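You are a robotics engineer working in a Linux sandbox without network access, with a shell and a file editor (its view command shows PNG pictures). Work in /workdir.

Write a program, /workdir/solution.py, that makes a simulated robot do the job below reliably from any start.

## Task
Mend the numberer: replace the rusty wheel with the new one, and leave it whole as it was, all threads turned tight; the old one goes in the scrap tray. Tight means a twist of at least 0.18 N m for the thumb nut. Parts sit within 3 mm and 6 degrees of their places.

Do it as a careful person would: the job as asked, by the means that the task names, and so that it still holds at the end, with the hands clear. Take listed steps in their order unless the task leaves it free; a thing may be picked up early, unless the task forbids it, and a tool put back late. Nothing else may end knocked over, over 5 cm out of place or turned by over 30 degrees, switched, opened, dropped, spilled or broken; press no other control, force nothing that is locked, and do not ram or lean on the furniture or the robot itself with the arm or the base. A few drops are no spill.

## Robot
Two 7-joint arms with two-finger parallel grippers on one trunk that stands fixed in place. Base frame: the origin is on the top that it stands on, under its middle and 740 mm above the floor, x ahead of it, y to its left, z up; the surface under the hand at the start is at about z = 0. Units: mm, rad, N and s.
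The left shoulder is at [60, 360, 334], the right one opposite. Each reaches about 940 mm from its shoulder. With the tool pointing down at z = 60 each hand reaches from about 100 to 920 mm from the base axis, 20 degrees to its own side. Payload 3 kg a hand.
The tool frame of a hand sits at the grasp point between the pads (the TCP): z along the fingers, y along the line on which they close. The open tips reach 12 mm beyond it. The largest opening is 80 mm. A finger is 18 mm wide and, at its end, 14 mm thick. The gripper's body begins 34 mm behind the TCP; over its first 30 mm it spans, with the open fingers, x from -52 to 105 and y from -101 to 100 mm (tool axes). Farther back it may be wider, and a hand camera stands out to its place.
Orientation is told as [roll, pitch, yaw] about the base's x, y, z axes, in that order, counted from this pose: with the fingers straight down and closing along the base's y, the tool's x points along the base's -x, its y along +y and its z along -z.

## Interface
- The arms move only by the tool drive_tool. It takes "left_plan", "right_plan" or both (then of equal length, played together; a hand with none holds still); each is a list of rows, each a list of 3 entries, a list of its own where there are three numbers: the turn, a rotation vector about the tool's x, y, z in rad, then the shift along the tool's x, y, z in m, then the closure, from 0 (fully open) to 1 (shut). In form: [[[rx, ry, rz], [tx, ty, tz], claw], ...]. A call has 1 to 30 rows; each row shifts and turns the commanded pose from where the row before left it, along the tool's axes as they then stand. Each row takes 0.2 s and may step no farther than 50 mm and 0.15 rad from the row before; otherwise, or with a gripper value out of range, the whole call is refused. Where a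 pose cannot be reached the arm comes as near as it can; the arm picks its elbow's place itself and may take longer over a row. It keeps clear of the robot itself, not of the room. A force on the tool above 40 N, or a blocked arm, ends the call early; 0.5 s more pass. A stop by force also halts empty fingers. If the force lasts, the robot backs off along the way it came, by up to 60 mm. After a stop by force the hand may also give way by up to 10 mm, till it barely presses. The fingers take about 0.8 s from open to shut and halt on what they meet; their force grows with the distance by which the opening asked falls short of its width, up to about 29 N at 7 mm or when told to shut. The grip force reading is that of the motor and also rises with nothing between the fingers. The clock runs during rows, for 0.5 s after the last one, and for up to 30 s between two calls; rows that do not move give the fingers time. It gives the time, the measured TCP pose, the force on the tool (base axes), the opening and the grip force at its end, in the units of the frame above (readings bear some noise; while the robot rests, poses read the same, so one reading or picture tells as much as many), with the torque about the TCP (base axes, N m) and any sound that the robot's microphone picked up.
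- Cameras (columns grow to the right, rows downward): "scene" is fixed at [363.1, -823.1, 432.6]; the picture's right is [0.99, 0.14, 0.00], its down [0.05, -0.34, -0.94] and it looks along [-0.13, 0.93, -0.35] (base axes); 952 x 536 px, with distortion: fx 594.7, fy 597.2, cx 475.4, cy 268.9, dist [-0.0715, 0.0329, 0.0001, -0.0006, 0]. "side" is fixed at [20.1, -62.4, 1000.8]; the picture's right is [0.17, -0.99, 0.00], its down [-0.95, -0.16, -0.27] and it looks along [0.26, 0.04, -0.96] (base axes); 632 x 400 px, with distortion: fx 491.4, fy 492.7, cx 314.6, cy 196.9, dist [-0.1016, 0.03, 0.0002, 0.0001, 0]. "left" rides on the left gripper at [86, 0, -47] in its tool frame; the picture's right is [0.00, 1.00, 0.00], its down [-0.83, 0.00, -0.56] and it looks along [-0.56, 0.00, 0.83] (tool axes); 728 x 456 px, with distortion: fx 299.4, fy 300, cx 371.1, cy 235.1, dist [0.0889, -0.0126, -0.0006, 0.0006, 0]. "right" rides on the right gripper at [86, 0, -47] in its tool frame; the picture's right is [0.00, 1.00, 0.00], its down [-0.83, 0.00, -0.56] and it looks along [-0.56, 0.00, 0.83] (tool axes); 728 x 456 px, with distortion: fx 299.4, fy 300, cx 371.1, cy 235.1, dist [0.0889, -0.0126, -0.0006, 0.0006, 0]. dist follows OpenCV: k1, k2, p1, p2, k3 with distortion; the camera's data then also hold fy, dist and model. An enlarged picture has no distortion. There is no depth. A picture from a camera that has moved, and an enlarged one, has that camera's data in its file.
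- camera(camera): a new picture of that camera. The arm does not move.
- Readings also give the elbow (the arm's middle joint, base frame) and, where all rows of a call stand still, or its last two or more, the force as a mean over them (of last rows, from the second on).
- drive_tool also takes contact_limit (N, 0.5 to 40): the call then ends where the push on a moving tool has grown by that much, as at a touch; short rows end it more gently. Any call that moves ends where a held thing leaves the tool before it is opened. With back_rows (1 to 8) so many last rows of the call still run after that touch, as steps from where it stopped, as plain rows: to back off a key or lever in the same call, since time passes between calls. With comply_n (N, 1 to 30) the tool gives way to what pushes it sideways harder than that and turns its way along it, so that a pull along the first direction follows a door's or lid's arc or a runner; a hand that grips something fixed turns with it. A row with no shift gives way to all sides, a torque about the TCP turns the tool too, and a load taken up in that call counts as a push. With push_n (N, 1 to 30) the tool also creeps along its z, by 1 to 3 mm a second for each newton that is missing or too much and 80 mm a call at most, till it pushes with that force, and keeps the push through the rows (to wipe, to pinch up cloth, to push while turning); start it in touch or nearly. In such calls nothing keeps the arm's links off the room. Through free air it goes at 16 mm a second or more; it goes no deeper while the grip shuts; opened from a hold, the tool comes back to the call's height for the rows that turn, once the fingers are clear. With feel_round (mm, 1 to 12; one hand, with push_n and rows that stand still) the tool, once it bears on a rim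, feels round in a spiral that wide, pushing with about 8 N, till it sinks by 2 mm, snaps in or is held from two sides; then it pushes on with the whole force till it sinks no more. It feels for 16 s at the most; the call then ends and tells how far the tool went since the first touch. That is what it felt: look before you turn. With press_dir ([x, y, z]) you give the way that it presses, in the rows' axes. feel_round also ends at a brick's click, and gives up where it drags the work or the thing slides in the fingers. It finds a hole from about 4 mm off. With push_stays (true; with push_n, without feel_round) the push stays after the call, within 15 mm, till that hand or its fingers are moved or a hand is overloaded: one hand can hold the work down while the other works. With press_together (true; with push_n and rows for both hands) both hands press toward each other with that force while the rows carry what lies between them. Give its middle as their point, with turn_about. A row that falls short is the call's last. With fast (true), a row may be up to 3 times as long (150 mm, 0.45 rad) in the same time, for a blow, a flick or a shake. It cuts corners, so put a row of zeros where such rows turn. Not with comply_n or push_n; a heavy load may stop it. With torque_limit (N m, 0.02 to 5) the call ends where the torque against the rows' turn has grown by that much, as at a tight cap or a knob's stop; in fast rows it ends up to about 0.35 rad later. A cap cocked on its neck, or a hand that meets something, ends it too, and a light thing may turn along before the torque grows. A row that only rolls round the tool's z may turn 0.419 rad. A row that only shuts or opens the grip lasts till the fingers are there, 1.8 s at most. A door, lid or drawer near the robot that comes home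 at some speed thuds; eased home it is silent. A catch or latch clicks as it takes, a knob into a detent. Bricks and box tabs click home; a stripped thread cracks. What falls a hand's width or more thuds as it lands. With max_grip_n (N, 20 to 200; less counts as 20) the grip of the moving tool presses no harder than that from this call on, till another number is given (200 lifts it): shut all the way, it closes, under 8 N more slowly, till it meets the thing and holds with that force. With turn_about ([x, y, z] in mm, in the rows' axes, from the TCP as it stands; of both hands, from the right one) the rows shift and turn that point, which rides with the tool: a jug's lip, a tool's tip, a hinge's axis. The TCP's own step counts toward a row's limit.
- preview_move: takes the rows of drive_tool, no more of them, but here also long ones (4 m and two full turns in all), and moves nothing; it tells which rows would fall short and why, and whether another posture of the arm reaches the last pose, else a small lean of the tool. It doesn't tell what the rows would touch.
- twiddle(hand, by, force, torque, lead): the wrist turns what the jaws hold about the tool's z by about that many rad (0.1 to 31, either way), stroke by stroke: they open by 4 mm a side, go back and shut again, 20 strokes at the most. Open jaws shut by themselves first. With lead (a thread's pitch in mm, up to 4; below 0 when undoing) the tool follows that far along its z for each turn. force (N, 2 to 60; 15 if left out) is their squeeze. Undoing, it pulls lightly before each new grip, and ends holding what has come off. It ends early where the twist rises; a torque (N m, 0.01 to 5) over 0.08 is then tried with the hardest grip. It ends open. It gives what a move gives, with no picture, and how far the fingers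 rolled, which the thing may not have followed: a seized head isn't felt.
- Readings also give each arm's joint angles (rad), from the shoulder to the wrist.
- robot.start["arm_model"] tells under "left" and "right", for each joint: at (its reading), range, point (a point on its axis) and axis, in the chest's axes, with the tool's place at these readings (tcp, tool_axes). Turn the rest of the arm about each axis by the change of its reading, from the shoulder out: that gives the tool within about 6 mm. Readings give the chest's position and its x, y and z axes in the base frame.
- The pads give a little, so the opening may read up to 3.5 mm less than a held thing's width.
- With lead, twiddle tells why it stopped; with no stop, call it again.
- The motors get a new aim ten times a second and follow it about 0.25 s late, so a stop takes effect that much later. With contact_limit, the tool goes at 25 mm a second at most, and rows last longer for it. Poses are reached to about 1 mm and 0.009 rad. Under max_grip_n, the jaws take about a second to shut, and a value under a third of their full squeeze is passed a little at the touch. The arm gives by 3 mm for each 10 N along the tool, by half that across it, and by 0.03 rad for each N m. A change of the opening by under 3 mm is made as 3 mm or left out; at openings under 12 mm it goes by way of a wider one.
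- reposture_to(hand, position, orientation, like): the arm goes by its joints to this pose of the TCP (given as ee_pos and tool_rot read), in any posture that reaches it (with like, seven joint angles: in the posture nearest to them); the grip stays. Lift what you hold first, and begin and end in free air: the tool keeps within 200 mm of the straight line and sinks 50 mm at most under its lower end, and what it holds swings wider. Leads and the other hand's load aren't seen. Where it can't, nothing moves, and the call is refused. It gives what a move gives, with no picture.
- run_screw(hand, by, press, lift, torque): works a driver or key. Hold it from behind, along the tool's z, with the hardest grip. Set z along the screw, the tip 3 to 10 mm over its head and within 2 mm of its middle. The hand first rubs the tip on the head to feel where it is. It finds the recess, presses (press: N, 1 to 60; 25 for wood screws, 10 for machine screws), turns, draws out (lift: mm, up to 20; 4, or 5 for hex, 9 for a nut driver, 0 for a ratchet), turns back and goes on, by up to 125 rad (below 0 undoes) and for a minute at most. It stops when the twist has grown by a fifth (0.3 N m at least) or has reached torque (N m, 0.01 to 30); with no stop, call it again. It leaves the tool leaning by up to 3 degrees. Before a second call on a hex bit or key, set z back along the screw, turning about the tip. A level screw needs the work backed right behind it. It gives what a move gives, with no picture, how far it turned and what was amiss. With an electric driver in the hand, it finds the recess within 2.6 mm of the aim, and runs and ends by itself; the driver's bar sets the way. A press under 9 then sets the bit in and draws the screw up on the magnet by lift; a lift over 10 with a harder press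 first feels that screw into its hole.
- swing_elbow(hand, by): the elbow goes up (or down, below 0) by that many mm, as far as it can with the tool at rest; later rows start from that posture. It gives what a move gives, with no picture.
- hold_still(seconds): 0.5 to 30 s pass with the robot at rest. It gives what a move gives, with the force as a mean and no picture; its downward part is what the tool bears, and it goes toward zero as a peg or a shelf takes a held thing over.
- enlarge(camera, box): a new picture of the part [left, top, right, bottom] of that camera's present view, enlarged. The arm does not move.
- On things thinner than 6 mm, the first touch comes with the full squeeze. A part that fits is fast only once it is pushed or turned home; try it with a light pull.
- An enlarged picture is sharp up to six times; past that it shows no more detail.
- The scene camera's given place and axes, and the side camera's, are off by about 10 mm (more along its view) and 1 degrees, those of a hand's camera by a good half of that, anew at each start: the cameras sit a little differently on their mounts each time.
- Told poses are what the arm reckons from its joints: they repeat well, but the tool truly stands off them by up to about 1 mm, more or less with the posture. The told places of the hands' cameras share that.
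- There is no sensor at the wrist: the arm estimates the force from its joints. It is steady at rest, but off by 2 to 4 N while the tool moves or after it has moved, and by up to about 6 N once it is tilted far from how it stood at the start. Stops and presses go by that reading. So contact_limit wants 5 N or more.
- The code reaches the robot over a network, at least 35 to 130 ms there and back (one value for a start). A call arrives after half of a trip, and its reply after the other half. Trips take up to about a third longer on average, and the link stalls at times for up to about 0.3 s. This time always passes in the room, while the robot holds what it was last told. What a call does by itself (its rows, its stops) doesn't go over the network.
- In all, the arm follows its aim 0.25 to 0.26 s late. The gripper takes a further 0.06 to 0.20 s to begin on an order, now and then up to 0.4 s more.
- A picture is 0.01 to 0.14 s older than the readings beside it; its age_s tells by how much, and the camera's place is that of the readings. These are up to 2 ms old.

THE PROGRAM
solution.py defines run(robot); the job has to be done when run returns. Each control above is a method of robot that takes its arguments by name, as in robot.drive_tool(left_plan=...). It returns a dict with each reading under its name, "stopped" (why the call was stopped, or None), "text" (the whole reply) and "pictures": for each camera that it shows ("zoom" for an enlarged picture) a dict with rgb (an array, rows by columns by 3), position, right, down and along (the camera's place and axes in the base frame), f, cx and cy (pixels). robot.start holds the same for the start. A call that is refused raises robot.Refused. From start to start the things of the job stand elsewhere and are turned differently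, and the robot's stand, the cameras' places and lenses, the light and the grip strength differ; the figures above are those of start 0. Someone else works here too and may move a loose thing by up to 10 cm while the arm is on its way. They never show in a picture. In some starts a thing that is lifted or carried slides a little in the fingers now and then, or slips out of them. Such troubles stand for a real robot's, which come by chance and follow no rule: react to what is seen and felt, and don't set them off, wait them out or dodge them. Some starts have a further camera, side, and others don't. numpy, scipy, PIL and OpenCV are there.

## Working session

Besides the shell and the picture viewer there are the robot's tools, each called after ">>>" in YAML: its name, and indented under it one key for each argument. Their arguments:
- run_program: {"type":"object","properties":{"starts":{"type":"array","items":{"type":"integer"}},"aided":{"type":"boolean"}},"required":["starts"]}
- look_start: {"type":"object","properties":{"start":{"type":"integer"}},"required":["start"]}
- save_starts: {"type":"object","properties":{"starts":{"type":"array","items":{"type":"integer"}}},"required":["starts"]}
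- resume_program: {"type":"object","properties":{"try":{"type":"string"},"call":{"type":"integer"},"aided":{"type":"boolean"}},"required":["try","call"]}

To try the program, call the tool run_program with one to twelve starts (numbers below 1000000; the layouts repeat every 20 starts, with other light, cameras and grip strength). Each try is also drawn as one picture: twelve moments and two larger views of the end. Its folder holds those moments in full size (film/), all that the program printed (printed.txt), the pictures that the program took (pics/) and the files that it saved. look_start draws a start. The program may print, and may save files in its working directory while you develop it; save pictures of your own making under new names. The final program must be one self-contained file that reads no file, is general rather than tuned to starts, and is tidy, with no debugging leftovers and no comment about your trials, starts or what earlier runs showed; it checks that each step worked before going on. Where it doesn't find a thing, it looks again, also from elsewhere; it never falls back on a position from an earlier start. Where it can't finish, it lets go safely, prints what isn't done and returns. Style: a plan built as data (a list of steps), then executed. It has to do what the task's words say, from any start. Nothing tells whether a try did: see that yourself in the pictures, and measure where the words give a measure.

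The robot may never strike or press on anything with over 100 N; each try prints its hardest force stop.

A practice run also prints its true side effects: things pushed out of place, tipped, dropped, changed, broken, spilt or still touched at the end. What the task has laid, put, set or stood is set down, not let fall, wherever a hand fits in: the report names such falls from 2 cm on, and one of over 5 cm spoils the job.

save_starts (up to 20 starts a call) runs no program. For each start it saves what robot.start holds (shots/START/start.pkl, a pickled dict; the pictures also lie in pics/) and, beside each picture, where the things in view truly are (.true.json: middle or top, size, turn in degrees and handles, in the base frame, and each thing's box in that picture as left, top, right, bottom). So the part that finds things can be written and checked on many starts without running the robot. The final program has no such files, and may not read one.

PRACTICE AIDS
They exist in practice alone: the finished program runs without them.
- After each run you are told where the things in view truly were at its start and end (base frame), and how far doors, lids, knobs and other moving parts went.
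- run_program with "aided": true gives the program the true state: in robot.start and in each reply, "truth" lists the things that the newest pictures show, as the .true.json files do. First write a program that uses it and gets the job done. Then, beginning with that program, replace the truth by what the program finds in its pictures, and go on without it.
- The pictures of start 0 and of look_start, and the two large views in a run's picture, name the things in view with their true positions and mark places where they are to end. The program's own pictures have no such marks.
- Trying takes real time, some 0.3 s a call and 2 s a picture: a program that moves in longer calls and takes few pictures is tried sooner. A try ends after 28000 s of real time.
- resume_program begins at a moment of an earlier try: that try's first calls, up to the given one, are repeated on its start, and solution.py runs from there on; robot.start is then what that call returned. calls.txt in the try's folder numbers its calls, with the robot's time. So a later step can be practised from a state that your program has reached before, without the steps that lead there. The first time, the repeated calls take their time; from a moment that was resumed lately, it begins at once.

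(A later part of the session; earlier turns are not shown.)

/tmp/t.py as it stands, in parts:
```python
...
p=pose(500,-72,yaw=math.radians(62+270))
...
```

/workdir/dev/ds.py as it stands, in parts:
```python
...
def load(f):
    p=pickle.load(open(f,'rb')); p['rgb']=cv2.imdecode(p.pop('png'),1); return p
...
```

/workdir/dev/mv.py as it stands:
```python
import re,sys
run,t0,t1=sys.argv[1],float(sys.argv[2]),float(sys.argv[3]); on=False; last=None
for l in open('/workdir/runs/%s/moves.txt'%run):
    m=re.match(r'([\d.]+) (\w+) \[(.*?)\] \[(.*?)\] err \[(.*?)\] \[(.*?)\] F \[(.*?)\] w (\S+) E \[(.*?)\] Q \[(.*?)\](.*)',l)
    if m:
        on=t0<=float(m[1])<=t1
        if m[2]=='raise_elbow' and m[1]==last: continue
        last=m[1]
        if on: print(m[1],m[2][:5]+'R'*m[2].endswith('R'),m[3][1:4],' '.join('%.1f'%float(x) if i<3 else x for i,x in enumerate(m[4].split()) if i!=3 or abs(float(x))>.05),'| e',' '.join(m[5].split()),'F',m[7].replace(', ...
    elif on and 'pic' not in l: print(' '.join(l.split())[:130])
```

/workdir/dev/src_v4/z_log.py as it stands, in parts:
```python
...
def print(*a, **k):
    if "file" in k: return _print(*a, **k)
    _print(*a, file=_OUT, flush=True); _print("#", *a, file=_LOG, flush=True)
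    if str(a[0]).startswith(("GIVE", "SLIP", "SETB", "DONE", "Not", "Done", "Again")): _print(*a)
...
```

>>> run_program:
  starts: [59,57,58,60,61,63,64,92]
  aided: true

```text
start 59: the program ran to its end; ended at 849 s after 420 calls; force stops 0; side effects: none; picture: runs/035_start59/film.png
truly, at the start (base frame, mm): wheel middle [235.0, 25.0, 36.0], turned -90.0 degrees; wheel middle [235.0, 25.0, 48.0], turned -90.0 degrees; wheel middle [214.0, -82.0, 6.0], turned -38.0 degrees; wheel middle [235.0, 25.0, 72.0], turned -90.0 degrees; wheel middle [235.0, 25.0, 84.0], turned -90.0 degrees; brass bridge middle [256.0, 25.0, 96.0], turned -90.0 degrees; thumb nut middle [235.0, 25.0, 108.0], turned -90.0 degrees; rusty wheel middle [235.0, 25.0, 60.0], turned -90.0 degrees; scrap tray top [295.0, 358.0, 4.0], turned -56.0 degrees; numberer leaflet middle [462.0, -71.0, 133.0], turned -97.0 degrees; scrap tray middle [295.0, 358.0, 16.0], turned -56.0 degrees
truly, at the end (base frame, mm): wheel middle [235.0, 25.0, 36.0], turned -90.0 degrees; wheel middle [235.0, 25.0, 48.0], turned -90.0 degrees; wheel middle [235.0, 25.0, 60.0], turned -90.0 degrees; wheel middle [235.0, 25.0, 72.0], turned -90.0 degrees; wheel middle [235.0, 25.0, 84.0], turned -90.0 degrees; brass bridge middle [256.0, 25.0, 96.0], turned -90.0 degrees; thumb nut middle [235.0, 25.0, 108.0], turned -84.0 degrees; rusty wheel middle [301.0, 363.0, 10.0], turned 50.0 degrees; scrap tray top [295.0, 358.0, 4.0], turned -56.0 degrees; numberer leaflet middle [462.0, -71.0, 133.0], turned -97.0 degrees
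Again, as the new wheel has left the fingers.
Again, as the bridge has left the fingers.
Done: the numberer is mended and the rusty wheel lies in the scrap tray.

start 57: the program ran to its end; ended at 888 s after 447 calls; force stops 0; side effects: none; picture: runs/035_start57/film.png
truly, at the start (base frame, mm): wheel middle [385.0, -25.0, 36.0], turned -90.0 degrees; wheel middle [385.0, -25.0, 48.0], turned -90.0 degrees; wheel middle [258.0, -230.0, 6.0], turned 126.0 degrees; wheel middle [385.0, -25.0, 72.0], turned -90.0 degrees; wheel middle [385.0, -25.0, 84.0], turned -90.0 degrees; brass bridge middle [406.0, -25.0, 96.0], turned -90.0 degrees; thumb nut middle [385.0, -25.0, 108.0], turned -90.0 degrees; rusty wheel middle [385.0, -25.0, 60.0], turned -90.0 degrees; scrap tray top [308.0, 239.0, 4.0], turned -121.0 degrees; numberer leaflet middle [638.0, -46.0, 133.0], turned -98.0 degrees; scrap tray middle [308.0, 239.0, 16.0], turned -121.0 degrees
truly, at the end (base frame, mm): wheel middle [385.0, -25.0, 36.0], turned -90.0 degrees; wheel middle [385.0, -25.0, 48.0], turned -90.0 degrees; wheel middle [385.0, -25.0, 60.0], turned -90.0 degrees; wheel middle [385.0, -25.0, 72.0], turned -90.0 degrees; wheel middle [385.0, -25.0, 84.0], turned -90.0 degrees; brass bridge middle [406.0, -26.0, 96.0], turned -90.0 degrees; thumb nut middle [385.0, -25.0, 108.0], turned -114.0 degrees; rusty wheel middle [307.0, 239.0, 10.0], turned -21.0 degrees; scrap tray top [308.0, 239.0, 4.0], turned -121.0 degrees; numberer leaflet middle [638.0, -46.0, 133.0], turned -98.0 degrees; scrap tray middle [308.0, 239.0, 16.0], turned -121.0 degrees
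Again, as the bridge has left the fingers.
Done: the numberer is mended and the rusty wheel lies in the scrap tray.

start 58: the program ran to its end; ended at 778 s after 359 calls; force stops 0; side effects: none; picture: runs/035_start58/film.png
truly, at the start (base frame, mm): wheel middle [385.0, -75.0, 36.0], turned -90.0 degrees; wheel middle [385.0, -75.0, 48.0], turned -90.0 degrees; wheel middle [392.0, -203.0, 6.0], turned -26.0 degrees; wheel middle [385.0, -75.0, 72.0], turned -90.0 degrees; wheel middle [385.0, -75.0, 84.0], turned -90.0 degrees; brass bridge middle [406.0, -75.0, 96.0], turned -90.0 degrees; thumb nut middle [385.0, -75.0, 108.0], turned -90.0 degrees; rusty wheel middle [385.0, -75.0, 60.0], turned -90.0 degrees; scrap tray top [281.0, 212.0, 4.0], turned -64.0 degrees; numberer leaflet middle [654.0, -184.0, 133.0], turned -98.0 degrees; scrap tray middle [281.0, 212.0, 16.0], turned -64.0 degrees
truly, at the end (base frame, mm): wheel middle [385.0, -75.0, 36.0], turned -90.0 degrees; wheel middle [385.0, -75.0, 48.0], turned -90.0 degrees; wheel middle [385.0, -75.0, 60.0], turned -90.0 degrees; wheel middle [385.0, -75.0, 72.0], turned -90.0 degrees; wheel middle [385.0, -76.0, 84.0], turned -90.0 degrees; brass bridge middle [406.0, -76.0, 96.0], turned -90.0 degrees; thumb nut middle [385.0, -75.0, 108.0], turned -86.0 degrees; rusty wheel middle [281.0, 212.0, 10.0], turned 36.0 degrees; scrap tray top [281.0, 212.0, 4.0], turned -64.0 degrees; scrap tray middle [281.0, 212.0, 16.0], turned -64.0 degrees; numberer leaflet middle [654.0, -184.0, 133.0], turned -98.0 degrees
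Again, as the bridge has left the fingers.
Done: the numberer is mended and the rusty wheel lies in the scrap tray.

start 60: the program ran to its end; ended at 780 s after 363 calls; force stops 0; side effects: none; picture: runs/035_start60/film.png
truly, at the start (base frame, mm): wheel middle [285.0, -75.0, 36.0], turned -90.0 degrees; wheel middle [285.0, -75.0, 48.0], turned -90.0 degrees; wheel middle [285.0, 45.0, 6.0], turned 158.0 degrees; wheel middle [285.0, -75.0, 72.0], turned -90.0 degrees; wheel middle [285.0, -75.0, 84.0], turned -90.0 degrees; brass bridge middle [306.0, -75.0, 96.0], turned -90.0 degrees; thumb nut middle [285.0, -75.0, 108.0], turned -90.0 degrees; rusty wheel middle [285.0, -75.0, 60.0], turned -90.0 degrees; scrap tray top [368.0, 188.0, 4.0], turned -61.0 degrees; numberer leaflet middle [553.0, -175.0, 133.0], turned -91.0 degrees
truly, at the end (base frame, mm): wheel middle [285.0, -75.0, 36.0], turned -90.0 degrees; wheel middle [285.0, -75.0, 48.0], turned -90.0 degrees; wheel middle [285.0, -75.0, 60.0], turned -90.0 degrees; wheel middle [285.0, -75.0, 72.0], turned -90.0 degrees; wheel middle [285.0, -76.0, 84.0], turned -90.0 degrees; brass bridge middle [306.0, -76.0, 96.0], turned -90.0 degrees; thumb nut middle [285.0, -75.0, 108.0], turned -15.0 degrees; rusty wheel middle [370.0, 189.0, 10.0], turned -93.0 degrees; scrap tray top [368.0, 188.0, 4.0], turned -61.0 degrees; numberer leaflet middle [553.0, -175.0, 133.0], turned -91.0 degrees; scrap tray middle [368.0, 188.0, 16.0], turned -61.0 degrees
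Done: the numberer is mended and the rusty wheel lies in the scrap tray.

start 61: the program ran to its end; ended at 869 s after 411 calls; force stops 0; side effects: none; picture: runs/035_start61/film.png
truly, at the start (base frame, mm): wheel middle [335.0, -75.0, 36.0], turned -90.0 degrees; wheel middle [335.0, -75.0, 48.0], turned -90.0 degrees; wheel middle [179.0, -102.0, 6.0], turned -23.0 degrees; wheel middle [335.0, -75.0, 72.0], turned -90.0 degrees; wheel middle [335.0, -75.0, 84.0], turned -90.0 degrees; brass bridge middle [356.0, -75.0, 96.0], turned -90.0 degrees; thumb nut middle [335.0, -75.0, 108.0], turned -90.0 degrees; rusty wheel middle [335.0, -75.0, 60.0], turned -90.0 degrees; scrap tray top [398.0, 217.0, 4.0], turned -128.0 degrees; numberer leaflet middle [615.0, 9.0, 133.0], turned -91.0 degrees; scrap tray middle [398.0, 217.0, 16.0], turned -128.0 degrees
truly, at the end (base frame, mm): wheel middle [335.0, -75.0, 36.0], turned -90.0 degrees; wheel middle [335.0, -75.0, 48.0], turned -90.0 degrees; wheel middle [335.0, -75.0, 60.0], turned -90.0 degrees; wheel middle [335.0, -76.0, 72.0], turned -90.0 degrees; wheel middle [335.0, -75.0, 84.0], turned -90.0 degrees; brass bridge middle [356.0, -75.0, 96.0], turned -90.0 degrees; thumb nut middle [335.0, -75.0, 108.0], turned 155.0 degrees; rusty wheel middle [396.0, 217.0, 10.0], turned -36.0 degrees; scrap tray top [398.0, 217.0, 4.0], turned -128.0 degrees; numberer leaflet middle [615.0, 9.0, 133.0], turned -91.0 degrees; scrap tray middle [398.0, 217.0, 16.0], turned -128.0 degrees
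Again, as the fingers met something above the new wheel.
Again, as the fingers met something above the new wheel.
Again, as the fingers met something above the new wheel.
Again, as the wheel 4 is not where it was.
Done: the numberer is mended and the rusty wheel lies in the scrap tray.

start 63: the program ran to its end; ended at 741 s after 342 calls; force stops 0; side effects: none; picture: runs/035_start63/film.png
truly, at the start (base frame, mm): wheel middle [385.0, -75.0, 36.0], turned -90.0 degrees; wheel middle [385.0, -75.0, 48.0], turned -90.0 degrees; wheel middle [500.0, -72.0, 6.0], turned 62.0 degrees; wheel middle [385.0, -75.0, 72.0], turned -90.0 degrees; wheel middle [385.0, -75.0, 84.0], turned -90.0 degrees; brass bridge middle [406.0, -75.0, 96.0], turned -90.0 degrees; thumb nut middle [385.0, -75.0, 108.0], turned -90.0 degrees; rusty wheel middle [385.0, -75.0, 60.0], turned -90.0 degrees; scrap tray top [469.0, 200.0, 4.0], turned -92.0 degrees; scrap tray middle [469.0, 200.0, 16.0], turned -92.0 degrees; numberer leaflet middle [659.0, -55.0, 133.0], turned -94.0 degrees
truly, at the end (base frame, mm): wheel middle [385.0, -75.0, 36.0], turned -90.0 degrees; wheel middle [385.0, -75.0, 48.0], turned -90.0 degrees; wheel middle [385.0, -75.0, 60.0], turned -90.0 degrees; wheel middle [385.0, -75.0, 72.0], turned -90.0 degrees; wheel middle [385.0, -75.0, 84.0], turned -90.0 degrees; brass bridge middle [407.0, -75.0, 96.0], turned -90.0 degrees; thumb nut middle [385.0, -75.0, 108.0], turned -90.0 degrees; rusty wheel middle [463.0, 203.0, 10.0], turned 7.0 degrees; scrap tray top [469.0, 200.0, 4.0], turned -92.0 degrees; numberer leaflet middle [659.0, -55.0, 133.0], turned -94.0 degrees; scrap tray middle [469.0, 200.0, 16.0],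 turned -92.0 degrees
Done: the numberer is mended and the rusty wheel lies in the scrap tray.

start 64: the program ran to its end; ended at 785 s after 342 calls; force stops 0; side effects: none; picture: runs/035_start64/film.png
truly, at the start (base frame, mm): wheel middle [335.0, -75.0, 36.0], turned -90.0 degrees; wheel middle [335.0, -75.0, 48.0], turned -90.0 degrees; wheel middle [159.0, -87.0, 6.0], turned -33.0 degrees; wheel middle [335.0, -75.0, 72.0], turned -90.0 degrees; wheel middle [335.0, -75.0, 84.0], turned -90.0 degrees; brass bridge middle [356.0, -75.0, 96.0], turned -90.0 degrees; thumb nut middle [335.0, -75.0, 108.0], turned -90.0 degrees; rusty wheel middle [335.0, -75.0, 60.0], turned -90.0 degrees; scrap tray top [253.0, 229.0, 4.0], turned -118.0 degrees; numberer leaflet middle [585.0, -65.0, 133.0], turned -81.0 degrees
truly, at the end (base frame, mm): wheel middle [335.0, -75.0, 36.0], turned -90.0 degrees; wheel middle [335.0, -75.0, 48.0], turned -90.0 degrees; wheel middle [335.0, -75.0, 60.0], turned -90.0 degrees; wheel middle [335.0, -75.0, 72.0], turned -90.0 degrees; wheel middle [335.0, -75.0, 84.0], turned -90.0 degrees; brass bridge middle [356.0, -75.0, 96.0], turned -90.0 degrees; thumb nut middle [335.0, -75.0, 108.0], turned 152.0 degrees; rusty wheel middle [260.0, 227.0, 10.0], turned -7.0 degrees; scrap tray top [253.0, 229.0, 4.0], turned -118.0 degrees; numberer leaflet middle [585.0, -65.0, 133.0], turned -81.0 degrees; scrap tray middle [253.0, 229.0, 16.0], turned -118.0 degrees
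Done: the numberer is mended and the rusty wheel lies in the scrap tray.

start 92: the program ran to its end; ended at 815 s after 401 calls; force stops 0; side effects: none; picture: runs/035_start92/film.png
truly, at the start (base frame, mm): wheel middle [285.0, -25.0, 36.0], turned -90.0 degrees; wheel middle [285.0, -25.0, 48.0], turned -90.0 degrees; wheel middle [150.0, -210.0, 6.0], turned 15.0 degrees; wheel middle [285.0, -25.0, 72.0], turned -90.0 degrees; wheel middle [285.0, -25.0, 84.0], turned -90.0 degrees; brass bridge middle [306.0, -25.0, 96.0], turned -90.0 degrees; thumb nut middle [285.0, -25.0, 108.0], turned -90.0 degrees; rusty wheel middle [285.0, -25.0, 60.0], turned -90.0 degrees; scrap tray top [413.0, 299.0, 4.0], turned -102.0 degrees; numberer leaflet middle [511.0, -110.0, 133.0], turned -77.0 degrees; scrap tray middle [413.0, 299.0, 16.0], turned -102.0 degrees
truly, at the end (base frame, mm): wheel middle [285.0, -25.0, 36.0], turned -90.0 degrees; wheel middle [285.0, -25.0, 48.0], turned -90.0 degrees; wheel middle [285.0, -25.0, 60.0], turned -90.0 degrees; wheel middle [285.0, -25.0, 72.0], turned -90.0 degrees; wheel middle [285.0, -24.0, 84.0], turned -90.0 degrees; brass bridge middle [306.0, -25.0, 96.0], turned -90.0 degrees; thumb nut middle [285.0, -25.0, 108.0], turned 3.0 degrees; rusty wheel middle [411.0, 303.0, 10.0], turned -7.0 degrees; scrap tray top [413.0, 299.0, 4.0], turned -102.0 degrees; numberer leaflet middle [511.0, -110.0, 133.0], turned -77.0 degrees; scrap tray middle [413.0, 299.0, 16.0], turned -102.0 degrees
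Done: the numberer is mended and the rusty wheel lies in the scrap tray.
```

```bash
cd /workdir/dev; f() { python mv.py $1 $2 $3 ${4:-60} | sed "s/\[('head pan[^]]*\])*\]*//" ; };  f 035_start61 0 2000 40 | grep -B6 "met something" | grep -v repos| cut -c1-190; grep -l "leant\|hardest" ../runs/035*/moves.txt; cat > tight.py <<'E'
import re,sys,glob,pickle
for d in sorted(glob.glob('/workdir/runs/%s_*'%sys.argv[1])):
    L=open(d+'/moves.txt').read().splitlines(); print(d[-11:],[re.sub(r'.*Q \[.*?\] ','',l)[:45] for l in L if ' twiddle' in l][-1], end=' ')
    P=[pickle.load(open(f,'rb')) for f in sorted(glob.glob(d+'/p*.pkl'))[-3:]]; print([(p['tag'],t['yaw']) for p in P for t in p['truth'] if 'nut' in t['name']])
E
python tight.py 035
```

```text
445.8 drive  160.1 -101.4 51.1 0.21 -1.57 | e -0.1 0.01 -0.22 F 1.3 -0.4 -2.3 w 58.4 E 102 164 592 Q 1.36 0.41 0. 2.33 -0.07 0.61 -0.14 
# fit [ 160.35 -100.01 -0.03 0. -0. -1.88] 0.92 from [160.43 -99.72 0. -1.89]
449.2 drive  162.1 -102.4 36.1 0.66 -0.94 | e 0.01 0.08 -0.13 F -0.1 0.7 -2.6 w 58.4 E 138 119 540 Q 1.25 0.63 0.03 1.97 0.21 1.18 0.2 
451.6 drive con 162.1 -102.4 24.2 0.66 -0.94 | e 0.5 -0.81 -0.03 F -0.3 0.9 -0.2 w 58.4 E 140 113 532 Q 1.25 0.66 0.03 1.96 0.2 1.16 0.2 stopped in row 9 (left hand): the force 
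# Again, as the fingers met something above the new wheel.
--
457.7 drive  161.8 -101.4 180.0 0.66 -0.93 | e -0.1 0.1 -0.1 F -0.4 0.6 -3.1 w 58.4 E 120 184 603 Q 1.22 0.35 0.06 1.99 0.19 1.44 0.26 
460.1 drive  162.1 -102.4 51.1 0.66 -0.94 | e -0.1 -0.51 -0.53 F 0.9 0.6 -1.7 w 58.4 E 132 124 548 Q 1.27 0.6 0.01 1.97 0.22 1.2 0.2 
# fit [160.41 -99.89 -0.03 0. -0. -1.88] 0.93 from [ 160.35 -100.01 0. -1.88]
461.3 drive  162.2 -102.3 36.1 0.66 -0.94 | e -0.15 -0.04 -0.23 F 0.8 -0.4 -0.3 w 58.4 E 134 118 540 Q 1.27 0.63 0.01 1.97 0.22 1.18 0.2 
463.6 drive con 162.2 -102.3 23.6 0.66 -0.94 | e -0.06 0.07 0.05 F -0.2 0.1 -0.6 w 58.4 E 136 112 532 Q 1.27 0.66 0.01 1.96 0.21 1.16 0.2 stopped in row 9 (left hand): the force 
# Again, as the fingers met something above the new wheel.
--
480.0 drive  162.2 -102.3 51.1 0.66 -0.94 | e 0.14 -0.03 -0.33 F 1.7 -0.8 -2.1 w 58.4 E 139 125 547 Q 1.23 0.6 0.05 1.97 0.19 1.2 0.21 
# fit [160.27 -99.95 -0.1 0. -0. -1.88] 0.93 from [160.41 -99.89 0. -1.88]
481.1 drive  162.0 -102.3 36.1 0.66 -0.94 | e -0.1 -0.07 0.07 F -0.4 -1.2 -2.5 w 58.4 E 141 119 540 Q 1.23 0.64 0.05 1.97 0.19 1.18 0.21 
483.5 drive con 162.0 -102.3 21.7 0.66 -0.94 | e 0.19 -0.77 -0.03 F 0.3 0.8 0.2 w 58.4 E 143 113 531 Q 1.23 0.67 0.05 1.96 0.19 1.16 0.21 stopped in row 9 (left hand): the force 
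# Again, as the fingers met something above the new wheel.
035_start57 the twist at the wrist rose to the torque ask [('sight', -94.0), ('in_hand', -91.0), ('sight', -96.0)]
035_start58 the twist at the wrist rose to the torque ask [('sight', -93.0), ('in_hand', -64.0), ('sight', -78.0)]
035_start59 the twist at the wrist rose to the torque ask [('sight', -100.0), ('in_hand', -64.0), ('sight', -77.0)]
035_start60 the twist at the wrist rose to the torque ask [('sight', -92.0), ('in_hand', 6.0), ('sight', -2.0)]
035_start61 the twist at the wrist rose to the torque ask [('sight', 88.0), ('in_hand', 174.0), ('sight', 161.0)]
035_start63 the twist at the wrist rose to the torque ask [('sight', -92.0), ('in_hand', -70.0), ('sight', -77.0)]
035_start64 the twist at the wrist rose to the torque ask [('sight', 89.0), ('in_hand', 174.0), ('sight', 163.0)]
035_start92 the twist at the wrist rose to the torque ask [('sight', -94.0), ('in_hand', 25.0), ('sight', 7.0)]
```

```bash
cd /workdir/dev; python - <<'E'
import pickle,glob,numpy as np
last={}
for f in sorted(glob.glob('/workdir/runs/035_start61/p*.pkl')):
    d=pickle.load(open(f,'rb'))
    if 300<d['clock']<620: print(f[-8:],d['clock'],d['tag'],[(t['name'][-5:],*[int(v) for v in t['centre']]) for t in d['truth'] if 'centre' in t and t['centre'][2]<20 and 'rusty' not in t['name'] and 'tray' not in t['name']])
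E
python mv.py 035_start61 483 530 30 | grep -v repos | sed 's/ | e.* F / F /; s/ E [-0-9 ]* Q[-0-9. ]*//' | cut -c1-110 | head -24
```

```text
p015.pkl 311.5 in_hand [('wheel', 179, -102, 6), ('b nut', 361, -225, 9)]
p016.pkl 324.7 sight [('wheel', 179, -102, 6), ('ridge', 435, -300, 5), ('b nut', 361, -225, 9)]
p017.pkl 342.4 in_hand [('wheel', 179, -102, 6), ('ridge', 435, -300, 5), ('b nut', 361, -225, 9)]
p018.pkl 353.7 sight [('wheel', 179, -102, 6), ('wheel', 260, 100, 6), ('ridge', 435, -300, 5), ('b nut', 361, -225, 9)]
p019.pkl 367.7 in_hand [('wheel', 179, -102, 6), ('wheel', 260, 100, 6), ('ridge', 435, -300, 5), ('b nut', 361, -225, 9)]
p020.pkl 383.1 sight [('wheel', 179, -102, 6), ('wheel', 185, 0, 6), ('wheel', 260, 100, 6), ('ridge', 435, -300, 5), ('b nut', 361, -225, 9)]
p021.pkl 405.5 sight_tray [('wheel', 179, -102, 6), ('wheel', 185, 0, 6), ('wheel', 260, 100, 6), ('ridge', 435, -300, 5), ('b nut', 361, -225, 9)]
p022.pkl 405.5 in_hand [('wheel', 179, -102, 6), ('wheel', 185, 0, 6), ('wheel', 260, 100, 6), ('ridge', 435, -300, 5), ('b nut', 361, -225, 9)]
p023.pkl 417.4 sight [('wheel', 179, -102, 6), ('wheel', 185, 0, 6), ('wheel', 260, 100, 6), ('ridge', 435, -300, 5), ('b nut', 361, -225, 9)]
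p024.pkl 421.5 sight_tray [('wheel', 179, -102, 6), ('wheel', 185, 0, 6), ('wheel', 260, 100, 6), ('ridge', 435, -300, 5), ('b nut', 361, -225, 9)]
p025.pkl 429.5 sight [('wheel', 179, -102, 6), ('wheel', 185, 0, 6), ('wheel', 260, 100, 6), ('ridge', 435, -300, 5), ('b nut', 361, -225, 9)]
p026.pkl 435.9 in_hand [('wheel', 185, 0, 6), ('wheel', 260, 100, 6), ('ridge', 435, -300, 5), ('b nut', 361, -225, 9)]
p027.pkl 443.6 sight [('wheel', 160, -100, 6), ('wheel', 185, 0, 6), ('wheel', 260, 100, 6), ('ridge', 435, -300, 5), ('b nut', 361, -225, 9)]
p028.pkl 448.1 sight [('wheel', 160, -100, 6), ('wheel', 201, -60, 6), ('wheel', 260, 100, 6), ('ridge', 435, -300, 5), ('b nut', 361, -225, 9)]
p029.pkl 460.1 sight [('wheel', 160, -100, 6), ('wheel', 204, -56, 6), ('wheel', 260, 100, 6), ('ridge', 435, -300, 5), ('b nut', 361, -225, 9)]
p030.pkl 480.0 sight [('wheel', 160, -100, 6), ('wheel', 206, -55, 6), ('wheel', 260, 100, 6), ('ridge', 435, -300, 5), ('b nut', 361, -225, 9)]
p031.pkl 500.2 sight [('wheel', 160, -100, 6), ('wheel', 211, -49, 6), ('wheel', 260, 100, 6), ('ridge', 435, -300, 5), ('b nut', 361, -225, 9)]
p032.pkl 513.0 in_hand [('wheel', 211, -49, 6), ('wheel', 260, 100, 6), ('ridge', 435, -300, 5), ('b nut', 361, -225, 9)]
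p033.pkl 527.6 sight [('wheel', 211, -49, 6), ('wheel', 260, 100, 6), ('ridge', 435, -300, 5), ('b nut', 361, -225, 9)]
p034.pkl 537.7 sight [('wheel', 211, -49, 6), ('wheel', 260, 100, 6), ('ridge', 435, -300, 5), ('b nut', 361, -225, 9)]
p035.pkl 547.1 locate [('wheel', 211, -49, 6), ('wheel', 260, 100, 6), ('ridge', 435, -300, 5), ('b nut', 361, -225, 9)]
p036.pkl 547.1 search [('wheel', 211, -49, 6), ('wheel', 260, 100, 6), ('ridge', 435, -300, 5), ('b nut', 361, -225, 9)]
p037.pkl 554.5 sight [('wheel', 211, -49, 6), ('wheel', 260, 100, 6), ('ridge', 435, -300, 5), ('b nut', 361, -225, 9)]
p038.pkl 561.1 in_hand [('wheel', 260, 100, 6), ('ridge', 435, -300, 5), ('b nut', 361, -225, 9)]
p039.pkl 572.8 sight [('wheel', 160, -100, 6), ('wheel', 260, 100, 6), ('ridge', 435, -300, 5), ('b nut', 361, -225, 9)]
p040.pkl 577.3 sight [('wheel', 160, -100, 6), ('wheel', 260, 100, 6), ('ridge', 435, -300, 5), ('b nut', 361, -225, 9)]
p041.pkl 590.7 in_hand [('wheel', 260, 100, 6), ('ridge', 435, -300, 5), ('b nut', 361, -225, 9)]
p042.pkl 602.2 sight [('wheel', 260, 100, 6), ('ridge', 435, -300, 5), ('b nut', 361, -225, 9)]
p043.pkl 608.2 sight [('wheel', 260, 100, 6), ('ridge', 435, -300, 5), ('b nut', 361, -225, 9)]
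483.5 drive con 162.0 -102.3 21.7 0.66 -0.94 F 0.3 0.8 0.2 w 58.4stopped in row 9 (left hand): 
# Again, as the fingers met something above the new wheel.
# STEP back_off 483.5
484.7 drive  162.0 -102.3 21.7 0.66 -0.94 F 0.7 0.1 -0.9 w 70.3[('head pan, tilt', [0.188, 1.
488.5 drive  162.0 -102.3 180.0 0.66 -0.94 F 1.5 1.2 -1.5 w 70.3[('head pan, tilt', [0.188, 1.
490.2 drive  161.7 -101.9 330.0 0.66 -0.93 F -0.1 2.0 -2.0 w 70.3[('head pan, tilt', [0.188, 1.
# STEP fit ('new wheel', 'loose', '') 493.4
# STEP locate ('new wheel', 'loose', '') 493.4
494.6 drive  350.0 0.0 330.0 0.3 -0.8 F -0.7 0.3 -1.6 w 58.4[('head pan, tilt', [0.188, 1.
500.2 drive  162.0 -102.3 51.1 0.66 -0.94 F 1.1 -0.3 -1.6 w 58.4[('head pan, tilt', [0.188, 1.
# fit [160.41 -99.87 -0.07 0. -0. -1.88] 0.94 from [160.27 -99.95 0. -1.88]
501.4 drive  162.1 -102.2 36.1 0.66 -0.94 F 0.3 0.6 -2.3 w 58.4[('head pan, tilt', [0.188, 1.
503.9 drive con 162.1 -102.2 16.1 0.66 -0.94 F -0.8 1.3 -0.6 w 58.4[('head pan, tilt', [0.188, 1.
505.1 drive  162.1 -102.2 16.1 0.66 -0.94 F -0.9 1.3 -0.6 w 44.3[('head pan, tilt', [0.188, 1.
506.5 drive  162.1 -102.2 56.1 0.66 -0.94 F -0.8 -0.6 -2.4 w 44.3[('head pan, tilt', [0.188, 1.
507.9 drive  162.1 -102.2 150.0 0.66 -0.94 F 0.0 0.2 -3.0 w 44.3[('head pan, tilt', [0.188, 1.
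513.0 drive  333.1 -77.6 151.7 0.66 -2.2 F 0.0 1.5 -2.9 w 44.3[('head pan, tilt', [0.188, 1.
# in_hand True [-0.59 -0.09 0.04 -0.72 0.39 0.26]
# STEP slip_on ('new wheel', 'held', '') 513.0
514.9 drive  333.1 -77.8 132.4 0.65 -2.2 F 0.3 0.7 -2.7 w 44.3[('head pan, tilt', [0.188, 1.
522.8 drive con 333.1 -77.8 70.6 0.65 -2.2 F 0.5 1.1 -0.6 w 44.3stopped in row 2 (left hand): 
# slip_on True
524.0 drive  333.1 -77.8 70.6 0.65 -2.2 F 0.2 1.0 -1.4 w 58.4[('head pan, tilt', [0.188, 1.
525.9 drive  333.1 -77.8 105.6 0.65 -2.2 F -1.1 -0.4 -2.3 w 58.4[('head pan, tilt', [0.188, 1.
```

```bash
cd /workdir/dev; ls; ls src; cat build.sh; wc -l src/*; cat src/a_core.py src/b_hand.py
```

```text
ba.py
ba1.py
ba2.py
build.sh
d0.png
d1.png
d10.png
d11.png
d2.png
d3.png
d4.png
d5.png
d6.png
d7.png
d8.png
d9.png
ds.py
e0.png
e1.png
e1.py
e2.png
e3.png
e4.png
e5.png
e6.png
el.py
kin.py
lay.pkl
lib0.py
lib1.py
m.png
m0.txt
m1.txt
m2.png
m_scene.png
m_side.png
mock.py
mont.py
mount0.npy
mounts.pkl
mounts2.pkl
mounts3.pkl
mv.py
nuts.pkl
o1.txt
o2.txt
prof
rows.npy
src
src_v1
src_v2
src_v3
src_v4
sub.py
t1.py
t10.py
t11.py
t12.py
t13.py
t14.py
t15.py
t16.py
t17.py
t18.py
t19.py
t2.py
t20.py
t21.py
t22.py
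t23.py
t24.py
t25.py
t26.py
t27.py
t28.py
t29.py
t3.py
t30.py
t31.py
t32.py
t33.py
t34.py
t35.py
t36.py
t4.py
t40.py
t41.py
t42.py
t43.py
t5.py
t6.py
t7.py
t8.py
t9.py
tight.py
truth.py
vlib.py
a_core.py
b_hand.py
c_room.py
d_eyes.py
d_true_eyes.py
d_vision.py
e_job.py
e_job0.py
x_elbow.py
x_glyph.py
x_probe.py
x_survey.py
y_drop.py
y_flip.py
z_log.py
#!/bin/sh
cd /workdir/dev/src; cat a_core.py b_hand.py c_room.py d_vision.py d_eyes.py e_job.py "$@" > /workdir/solution.py; python -m py_compile /workdir/solution.py && wc -l /workdir/solution.py
  101 src/a_core.py
  172 src/b_hand.py
  252 src/c_room.py
  281 src/d_eyes.py
   41 src/d_true_eyes.py
  187 src/d_vision.py
  569 src/e_job.py
  180 src/e_job0.py
    4 src/x_elbow.py
    9 src/x_glyph.py
   19 src/x_probe.py
    7 src/x_survey.py
    9 src/y_drop.py
   10 src/y_flip.py
   62 src/z_log.py
 1903 total
"""Mend the numberer: swap its rusty wheel for the new one and scrap the old one.

The left hand does the work and the looking; the right one helps to turn over a part that has
fallen on its back. A pose is (x, y, z, roll, lean, yaw) in mm and rad.
A hand's frame is upright when the fingers point down: they close along y, the camera is at -x.
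A part's frame lies on its underside, in the middle of the hole that goes on the spindle.
"""
import contextlib
import copy
import itertools
import math
import re
from dataclasses import dataclass

import cv2
import numpy as np
from scipy.optimize import least_squares
from scipy.spatial.transform import Rotation

TURN = 2 * math.pi
FLAT = TURN / 10                     # from one digit of a wheel to the next
TOOL = np.diag([-1.0, 1.0, -1.0])    # the robot's tool axes in the hand's frame


class Setback(Exception):
    """A step went wrong in a way that another attempt may put right."""


class Slipped(Setback):
    """The held part has left the fingers."""


class GiveUp(Exception):
    """The job cannot be finished."""


# ---------------------------------------------------------------- geometry

def pose(x=0.0, y=0.0, z=0.0, roll=0.0, lean=0.0, yaw=0.0):
    return np.array([x, y, z, roll, lean, yaw], float)


def matrix(p):
    m = np.eye(4)
    m[:3, :3] = Rotation.from_euler("xyz", p[3:]).as_matrix()
    m[:3, 3] = p[:3]
    return m


def wrap(angle, period=TURN):
    return (angle + period / 2) % period - period / 2


def vector(m, near_yaw=0.0):
    p = np.r_[m[:3, 3], Rotation.from_matrix(m[:3, :3]).as_euler("xyz")]
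    p[5] = near_yaw + wrap(p[5] - near_yaw)
    return p


def chain(a, b, near_yaw=0.0):
    """Pose b, which is given in frame a, in a's own parent frame."""
    return vector(matrix(a) @ matrix(b), near_yaw)


def inverse(p):
    return vector(np.linalg.inv(matrix(p)))


def carry(p, points):
    m = matrix(p)
    return np.asarray(points, float) @ m[:3, :3].T + m[:3, 3]


def at_height(p, z):
    return np.r_[p[:2], z, p[3:]]


def raised(p, dz):
    return at_height(p, p[2] + dz)


def apart(a, b):
    return float(np.linalg.norm(np.asarray(a)[:2] - np.asarray(b)[:2]))


def tilt(p):
    return math.acos(np.clip(matrix(p)[2, 2], -1, 1))


def between(start, goals, step, turn):
    """Evenly spaced poses from start through the goals, without start itself."""
    way = []
    for goal in goals:
        change = goal - start
        n = max(1, math.ceil(np.linalg.norm(change[:3]) / step),
                math.ceil(np.linalg.norm(change[3:]) / turn))
        way += [start + change * (i + 1) / n for i in range(n)]
        start = goal
    return way


# ---------------------------------------------------------------- the arms

class Arm:
    """The postures of an arm that keep its elbow on top, and so away from the wall."""

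    def __init__(self, start, side):
        model, chest = start["arm_model"][side], np.array(start["chest axes"])
        self.zero, self.limits = np.array(model["at"]), np.array(model["range"])
        self.swivel = 0.0 if side == "left" else -0.25       # turns the right shoulder out of the way
        self.limits[5, 0] = 0.1      # a straight wrist would make the elbow swing out
        self.points = model["point"] @ chest + start["chest position"]
        self.axes = model["axis"] @ chest / np.linalg.norm(model["axis"], axis=1)[:, None]
        self.tcp = model["tcp"] @ chest + start["chest position"]
        self.hand_axes = Rotation.from_matrix((model["tool_axes"] @ chest).T @ TOOL).as_matrix()

    def links(self, joints):
        """Each joint's point and axis, and the hand's place and axes."""
        turn, shift, points, axes = np.eye(3), np.zeros(3), [], []
        for point, axis, angle in zip(self.points, self.axes, joints - self.zero):
            points.append(turn @ point + shift)
            axes.append(turn @ axis)
            turn = turn @ cv2.Rodrigues(axis * angle)[0]
            shift = points[-1] - turn @ point
        return np.array(points), np.array(axes), turn @ self.tcp + shift, turn @ self.hand_axes

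    def posture(self, goal, margin=0.0):
        """The joint angles for the hand's pose, or None if they come within margin of a limit."""
        x, y, _ = carry(goal, (0, 0, 200)) - self.points[0]
        bearing, sense = math.atan2(y, x), np.sign(self.axes[0, 2])
        joints = np.array([sense * bearing, 0.3, self.swivel, 2.2, 0, 1.2, sense * (bearing - goal[5])])
        wanted = matrix(goal)[:3, :3]
        for _ in range(20):
            points, axes, tcp, hand_axes = self.links(joints)
            miss = np.r_[goal[:3] - tcp, 300 * cv2.Rodrigues(wanted @ hand_axes.T)[0][:, 0]]
            if np.linalg.norm(miss) < 1:
                inside = np.minimum(joints - self.limits[:, 0], self.limits[:, 1] - joints)
                inside[3] = min(4 * inside[3], joints[3] - 0.6)     # the elbow may fold nearly all the way
                return joints if inside.min() > margin else None
            slopes = np.c_[np.cross(axes, tcp - points), 300 * axes].T * [1, 1, 0, 1, 1, 1, 1]
            step = np.linalg.lstsq(slopes, miss, rcond=None)[0]
            joints = joints + step / max(1, 2 * np.abs(step).max())
        return None


class Hand:
    """Moves one arm to poses in the base frame and keeps track of its commanded pose."""

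    def __init__(self, robot, side):
        self.robot, self.side, self.reply = robot, side, robot.start
        self.arm = Arm(robot.start, side)
        self.aim = pose()
        self.aim = self.pose
        self.opening = 80.0
        self.load = None
        self.barred = []             # poses that the hand has failed to reach

    def reading(self, name):
        return self.reply[f"{self.side}_{name}"]

    @property
    def width(self):
        return self.reading("width")

    @property
    def pose(self):
        """The measured pose, its yaw wound up as far as the commanded one."""
        p = np.r_[self.reading("ee_pos"), self.reading("tool_rot")].astype(float)
        p[5] = self.aim[5] + wrap(p[5] - self.aim[5])
        return p

    def rows(self, way):
        rows, before = [], matrix(self.aim)
        for p in way:
            step = np.linalg.inv(before) @ matrix(p)
            turn = TOOL @ Rotation.from_matrix(step[:3, :3]).as_rotvec()
            rows.append([turn.tolist(), (TOOL @ step[:3, 3] / 1000).tolist(), 1 - self.opening / 80])
            before = matrix(p)
        return {f"{self.side}_plan": rows}

    def check_load(self):
        if self.load and self.width < self.load.kind.width - 8:
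            raise Slipped(f"the {self.load.name} has left the fingers")

    def check_arrival(self, goal, stop):
        off = self.pose - goal
        if stop or np.linalg.norm(off[:3]) > 4 or np.linalg.norm(off[3:]) > 0.04:
            self.barred.append(goal)
            self.aim = self.pose
            raise Setback("a move was stopped" if stop else "a move fell short")

    def drive(self, way, **options):
        """Play the way, and return why it was stopped, if it was."""
        for i in range(0, len(way), 30):
            piece, start = way[i:i + 30], self.aim
            self.reply = self.robot.drive_tool(**self.rows(piece), **options)
            stop, self.aim = self.reply["stopped"], piece[-1]
            if stop:
                line = np.array([start] + between(start, piece, 0.1, 0.002))
                self.aim = line[np.linalg.norm(line[:, :3] - self.pose[:3], axis=1).argmin()]
                if "row's line" not in stop:
                    self.aim = self.pose
            self.check_load()
            if stop:
                return stop
        return None

    def move(self, *goals, step=30):
        """Go through the goals in straight lines."""
        if not all(np.allclose(goal, self.aim) for goal in goals):
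            self.check_arrival(goals[-1], self.drive(between(self.aim, goals, step, 0.13)))

    def reposture(self, goal):
        """Go to a goal close by, joint by joint, ending with the elbow on top."""
        joints = self.arm.posture(goal)
        if joints is None:
            raise Setback("a pose is out of reach")
        try:
            self.reply = self.robot.reposture_to(hand=self.side, position=goal[:3].tolist(),
                                                 orientation=wrap(goal[3:]).tolist(), like=joints.tolist())
        except self.robot.Refused:
            self.barred.append(goal)
            raise
        self.aim = goal
        if self.reply["stopped"]:
            self.aim = self.pose
        self.check_load()
        self.check_arrival(goal, self.reply["stopped"])

    def glide(self, goal):
        """Go to a goal in a nearly straight line, with the elbow on top all the way."""
        for p in between(self.aim, [goal], 80, 0.4):
            self.reposture(p)

    def touch(self, goal, force):
        """Go slowly toward the goal until a touch, and return how far short of it that was."""
        self.drive(between(self.aim, [goal], 2, 0.13), contact_limit=force)
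        return np.linalg.norm(self.pose[:3] - goal[:3])

    def lower(self, z, force=7):
        """Go straight down to z or to a touch, and return the height reached."""
        self.touch(at_height(self.aim, z), force)
        return self.pose[2]

    def press(self, way, **options):
        """Play the way while pressing down lightly, and return the height reached."""
        down = TOOL @ matrix(self.aim)[:3, :3].T @ [0, 0, -1.0]
        self.drive(way, push_n=8, press_dir=down.tolist(), **options)
        self.aim = self.pose
        return self.aim[2]

    def rise(self, z):
        """Go straight up from whatever the hand bears on."""
        self.drive(between(self.aim, [at_height(self.aim, z)], 10, 0.13))
        self.aim = self.pose

    def feel(self, radius):
        """Feel round on a rim for the way down, and return the height reached."""
        return self.press([self.aim] * 2, feel_round=radius)

    def jaws(self, opening):
        self.opening = min(opening, 80)
        self.drive([self.aim] * 2)
        return self.width

    def twiddle(self, **options):
        wrist = self.reading("joint angles")[6]
        self.reply = self.robot.twiddle(hand=self.side, **options)
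        self.aim = self.aim + pose(yaw=self.reading("joint angles")[6] - wrist)
        self.aim, self.opening = self.pose, self.width
        return self.reply["stopped"] or ""
```

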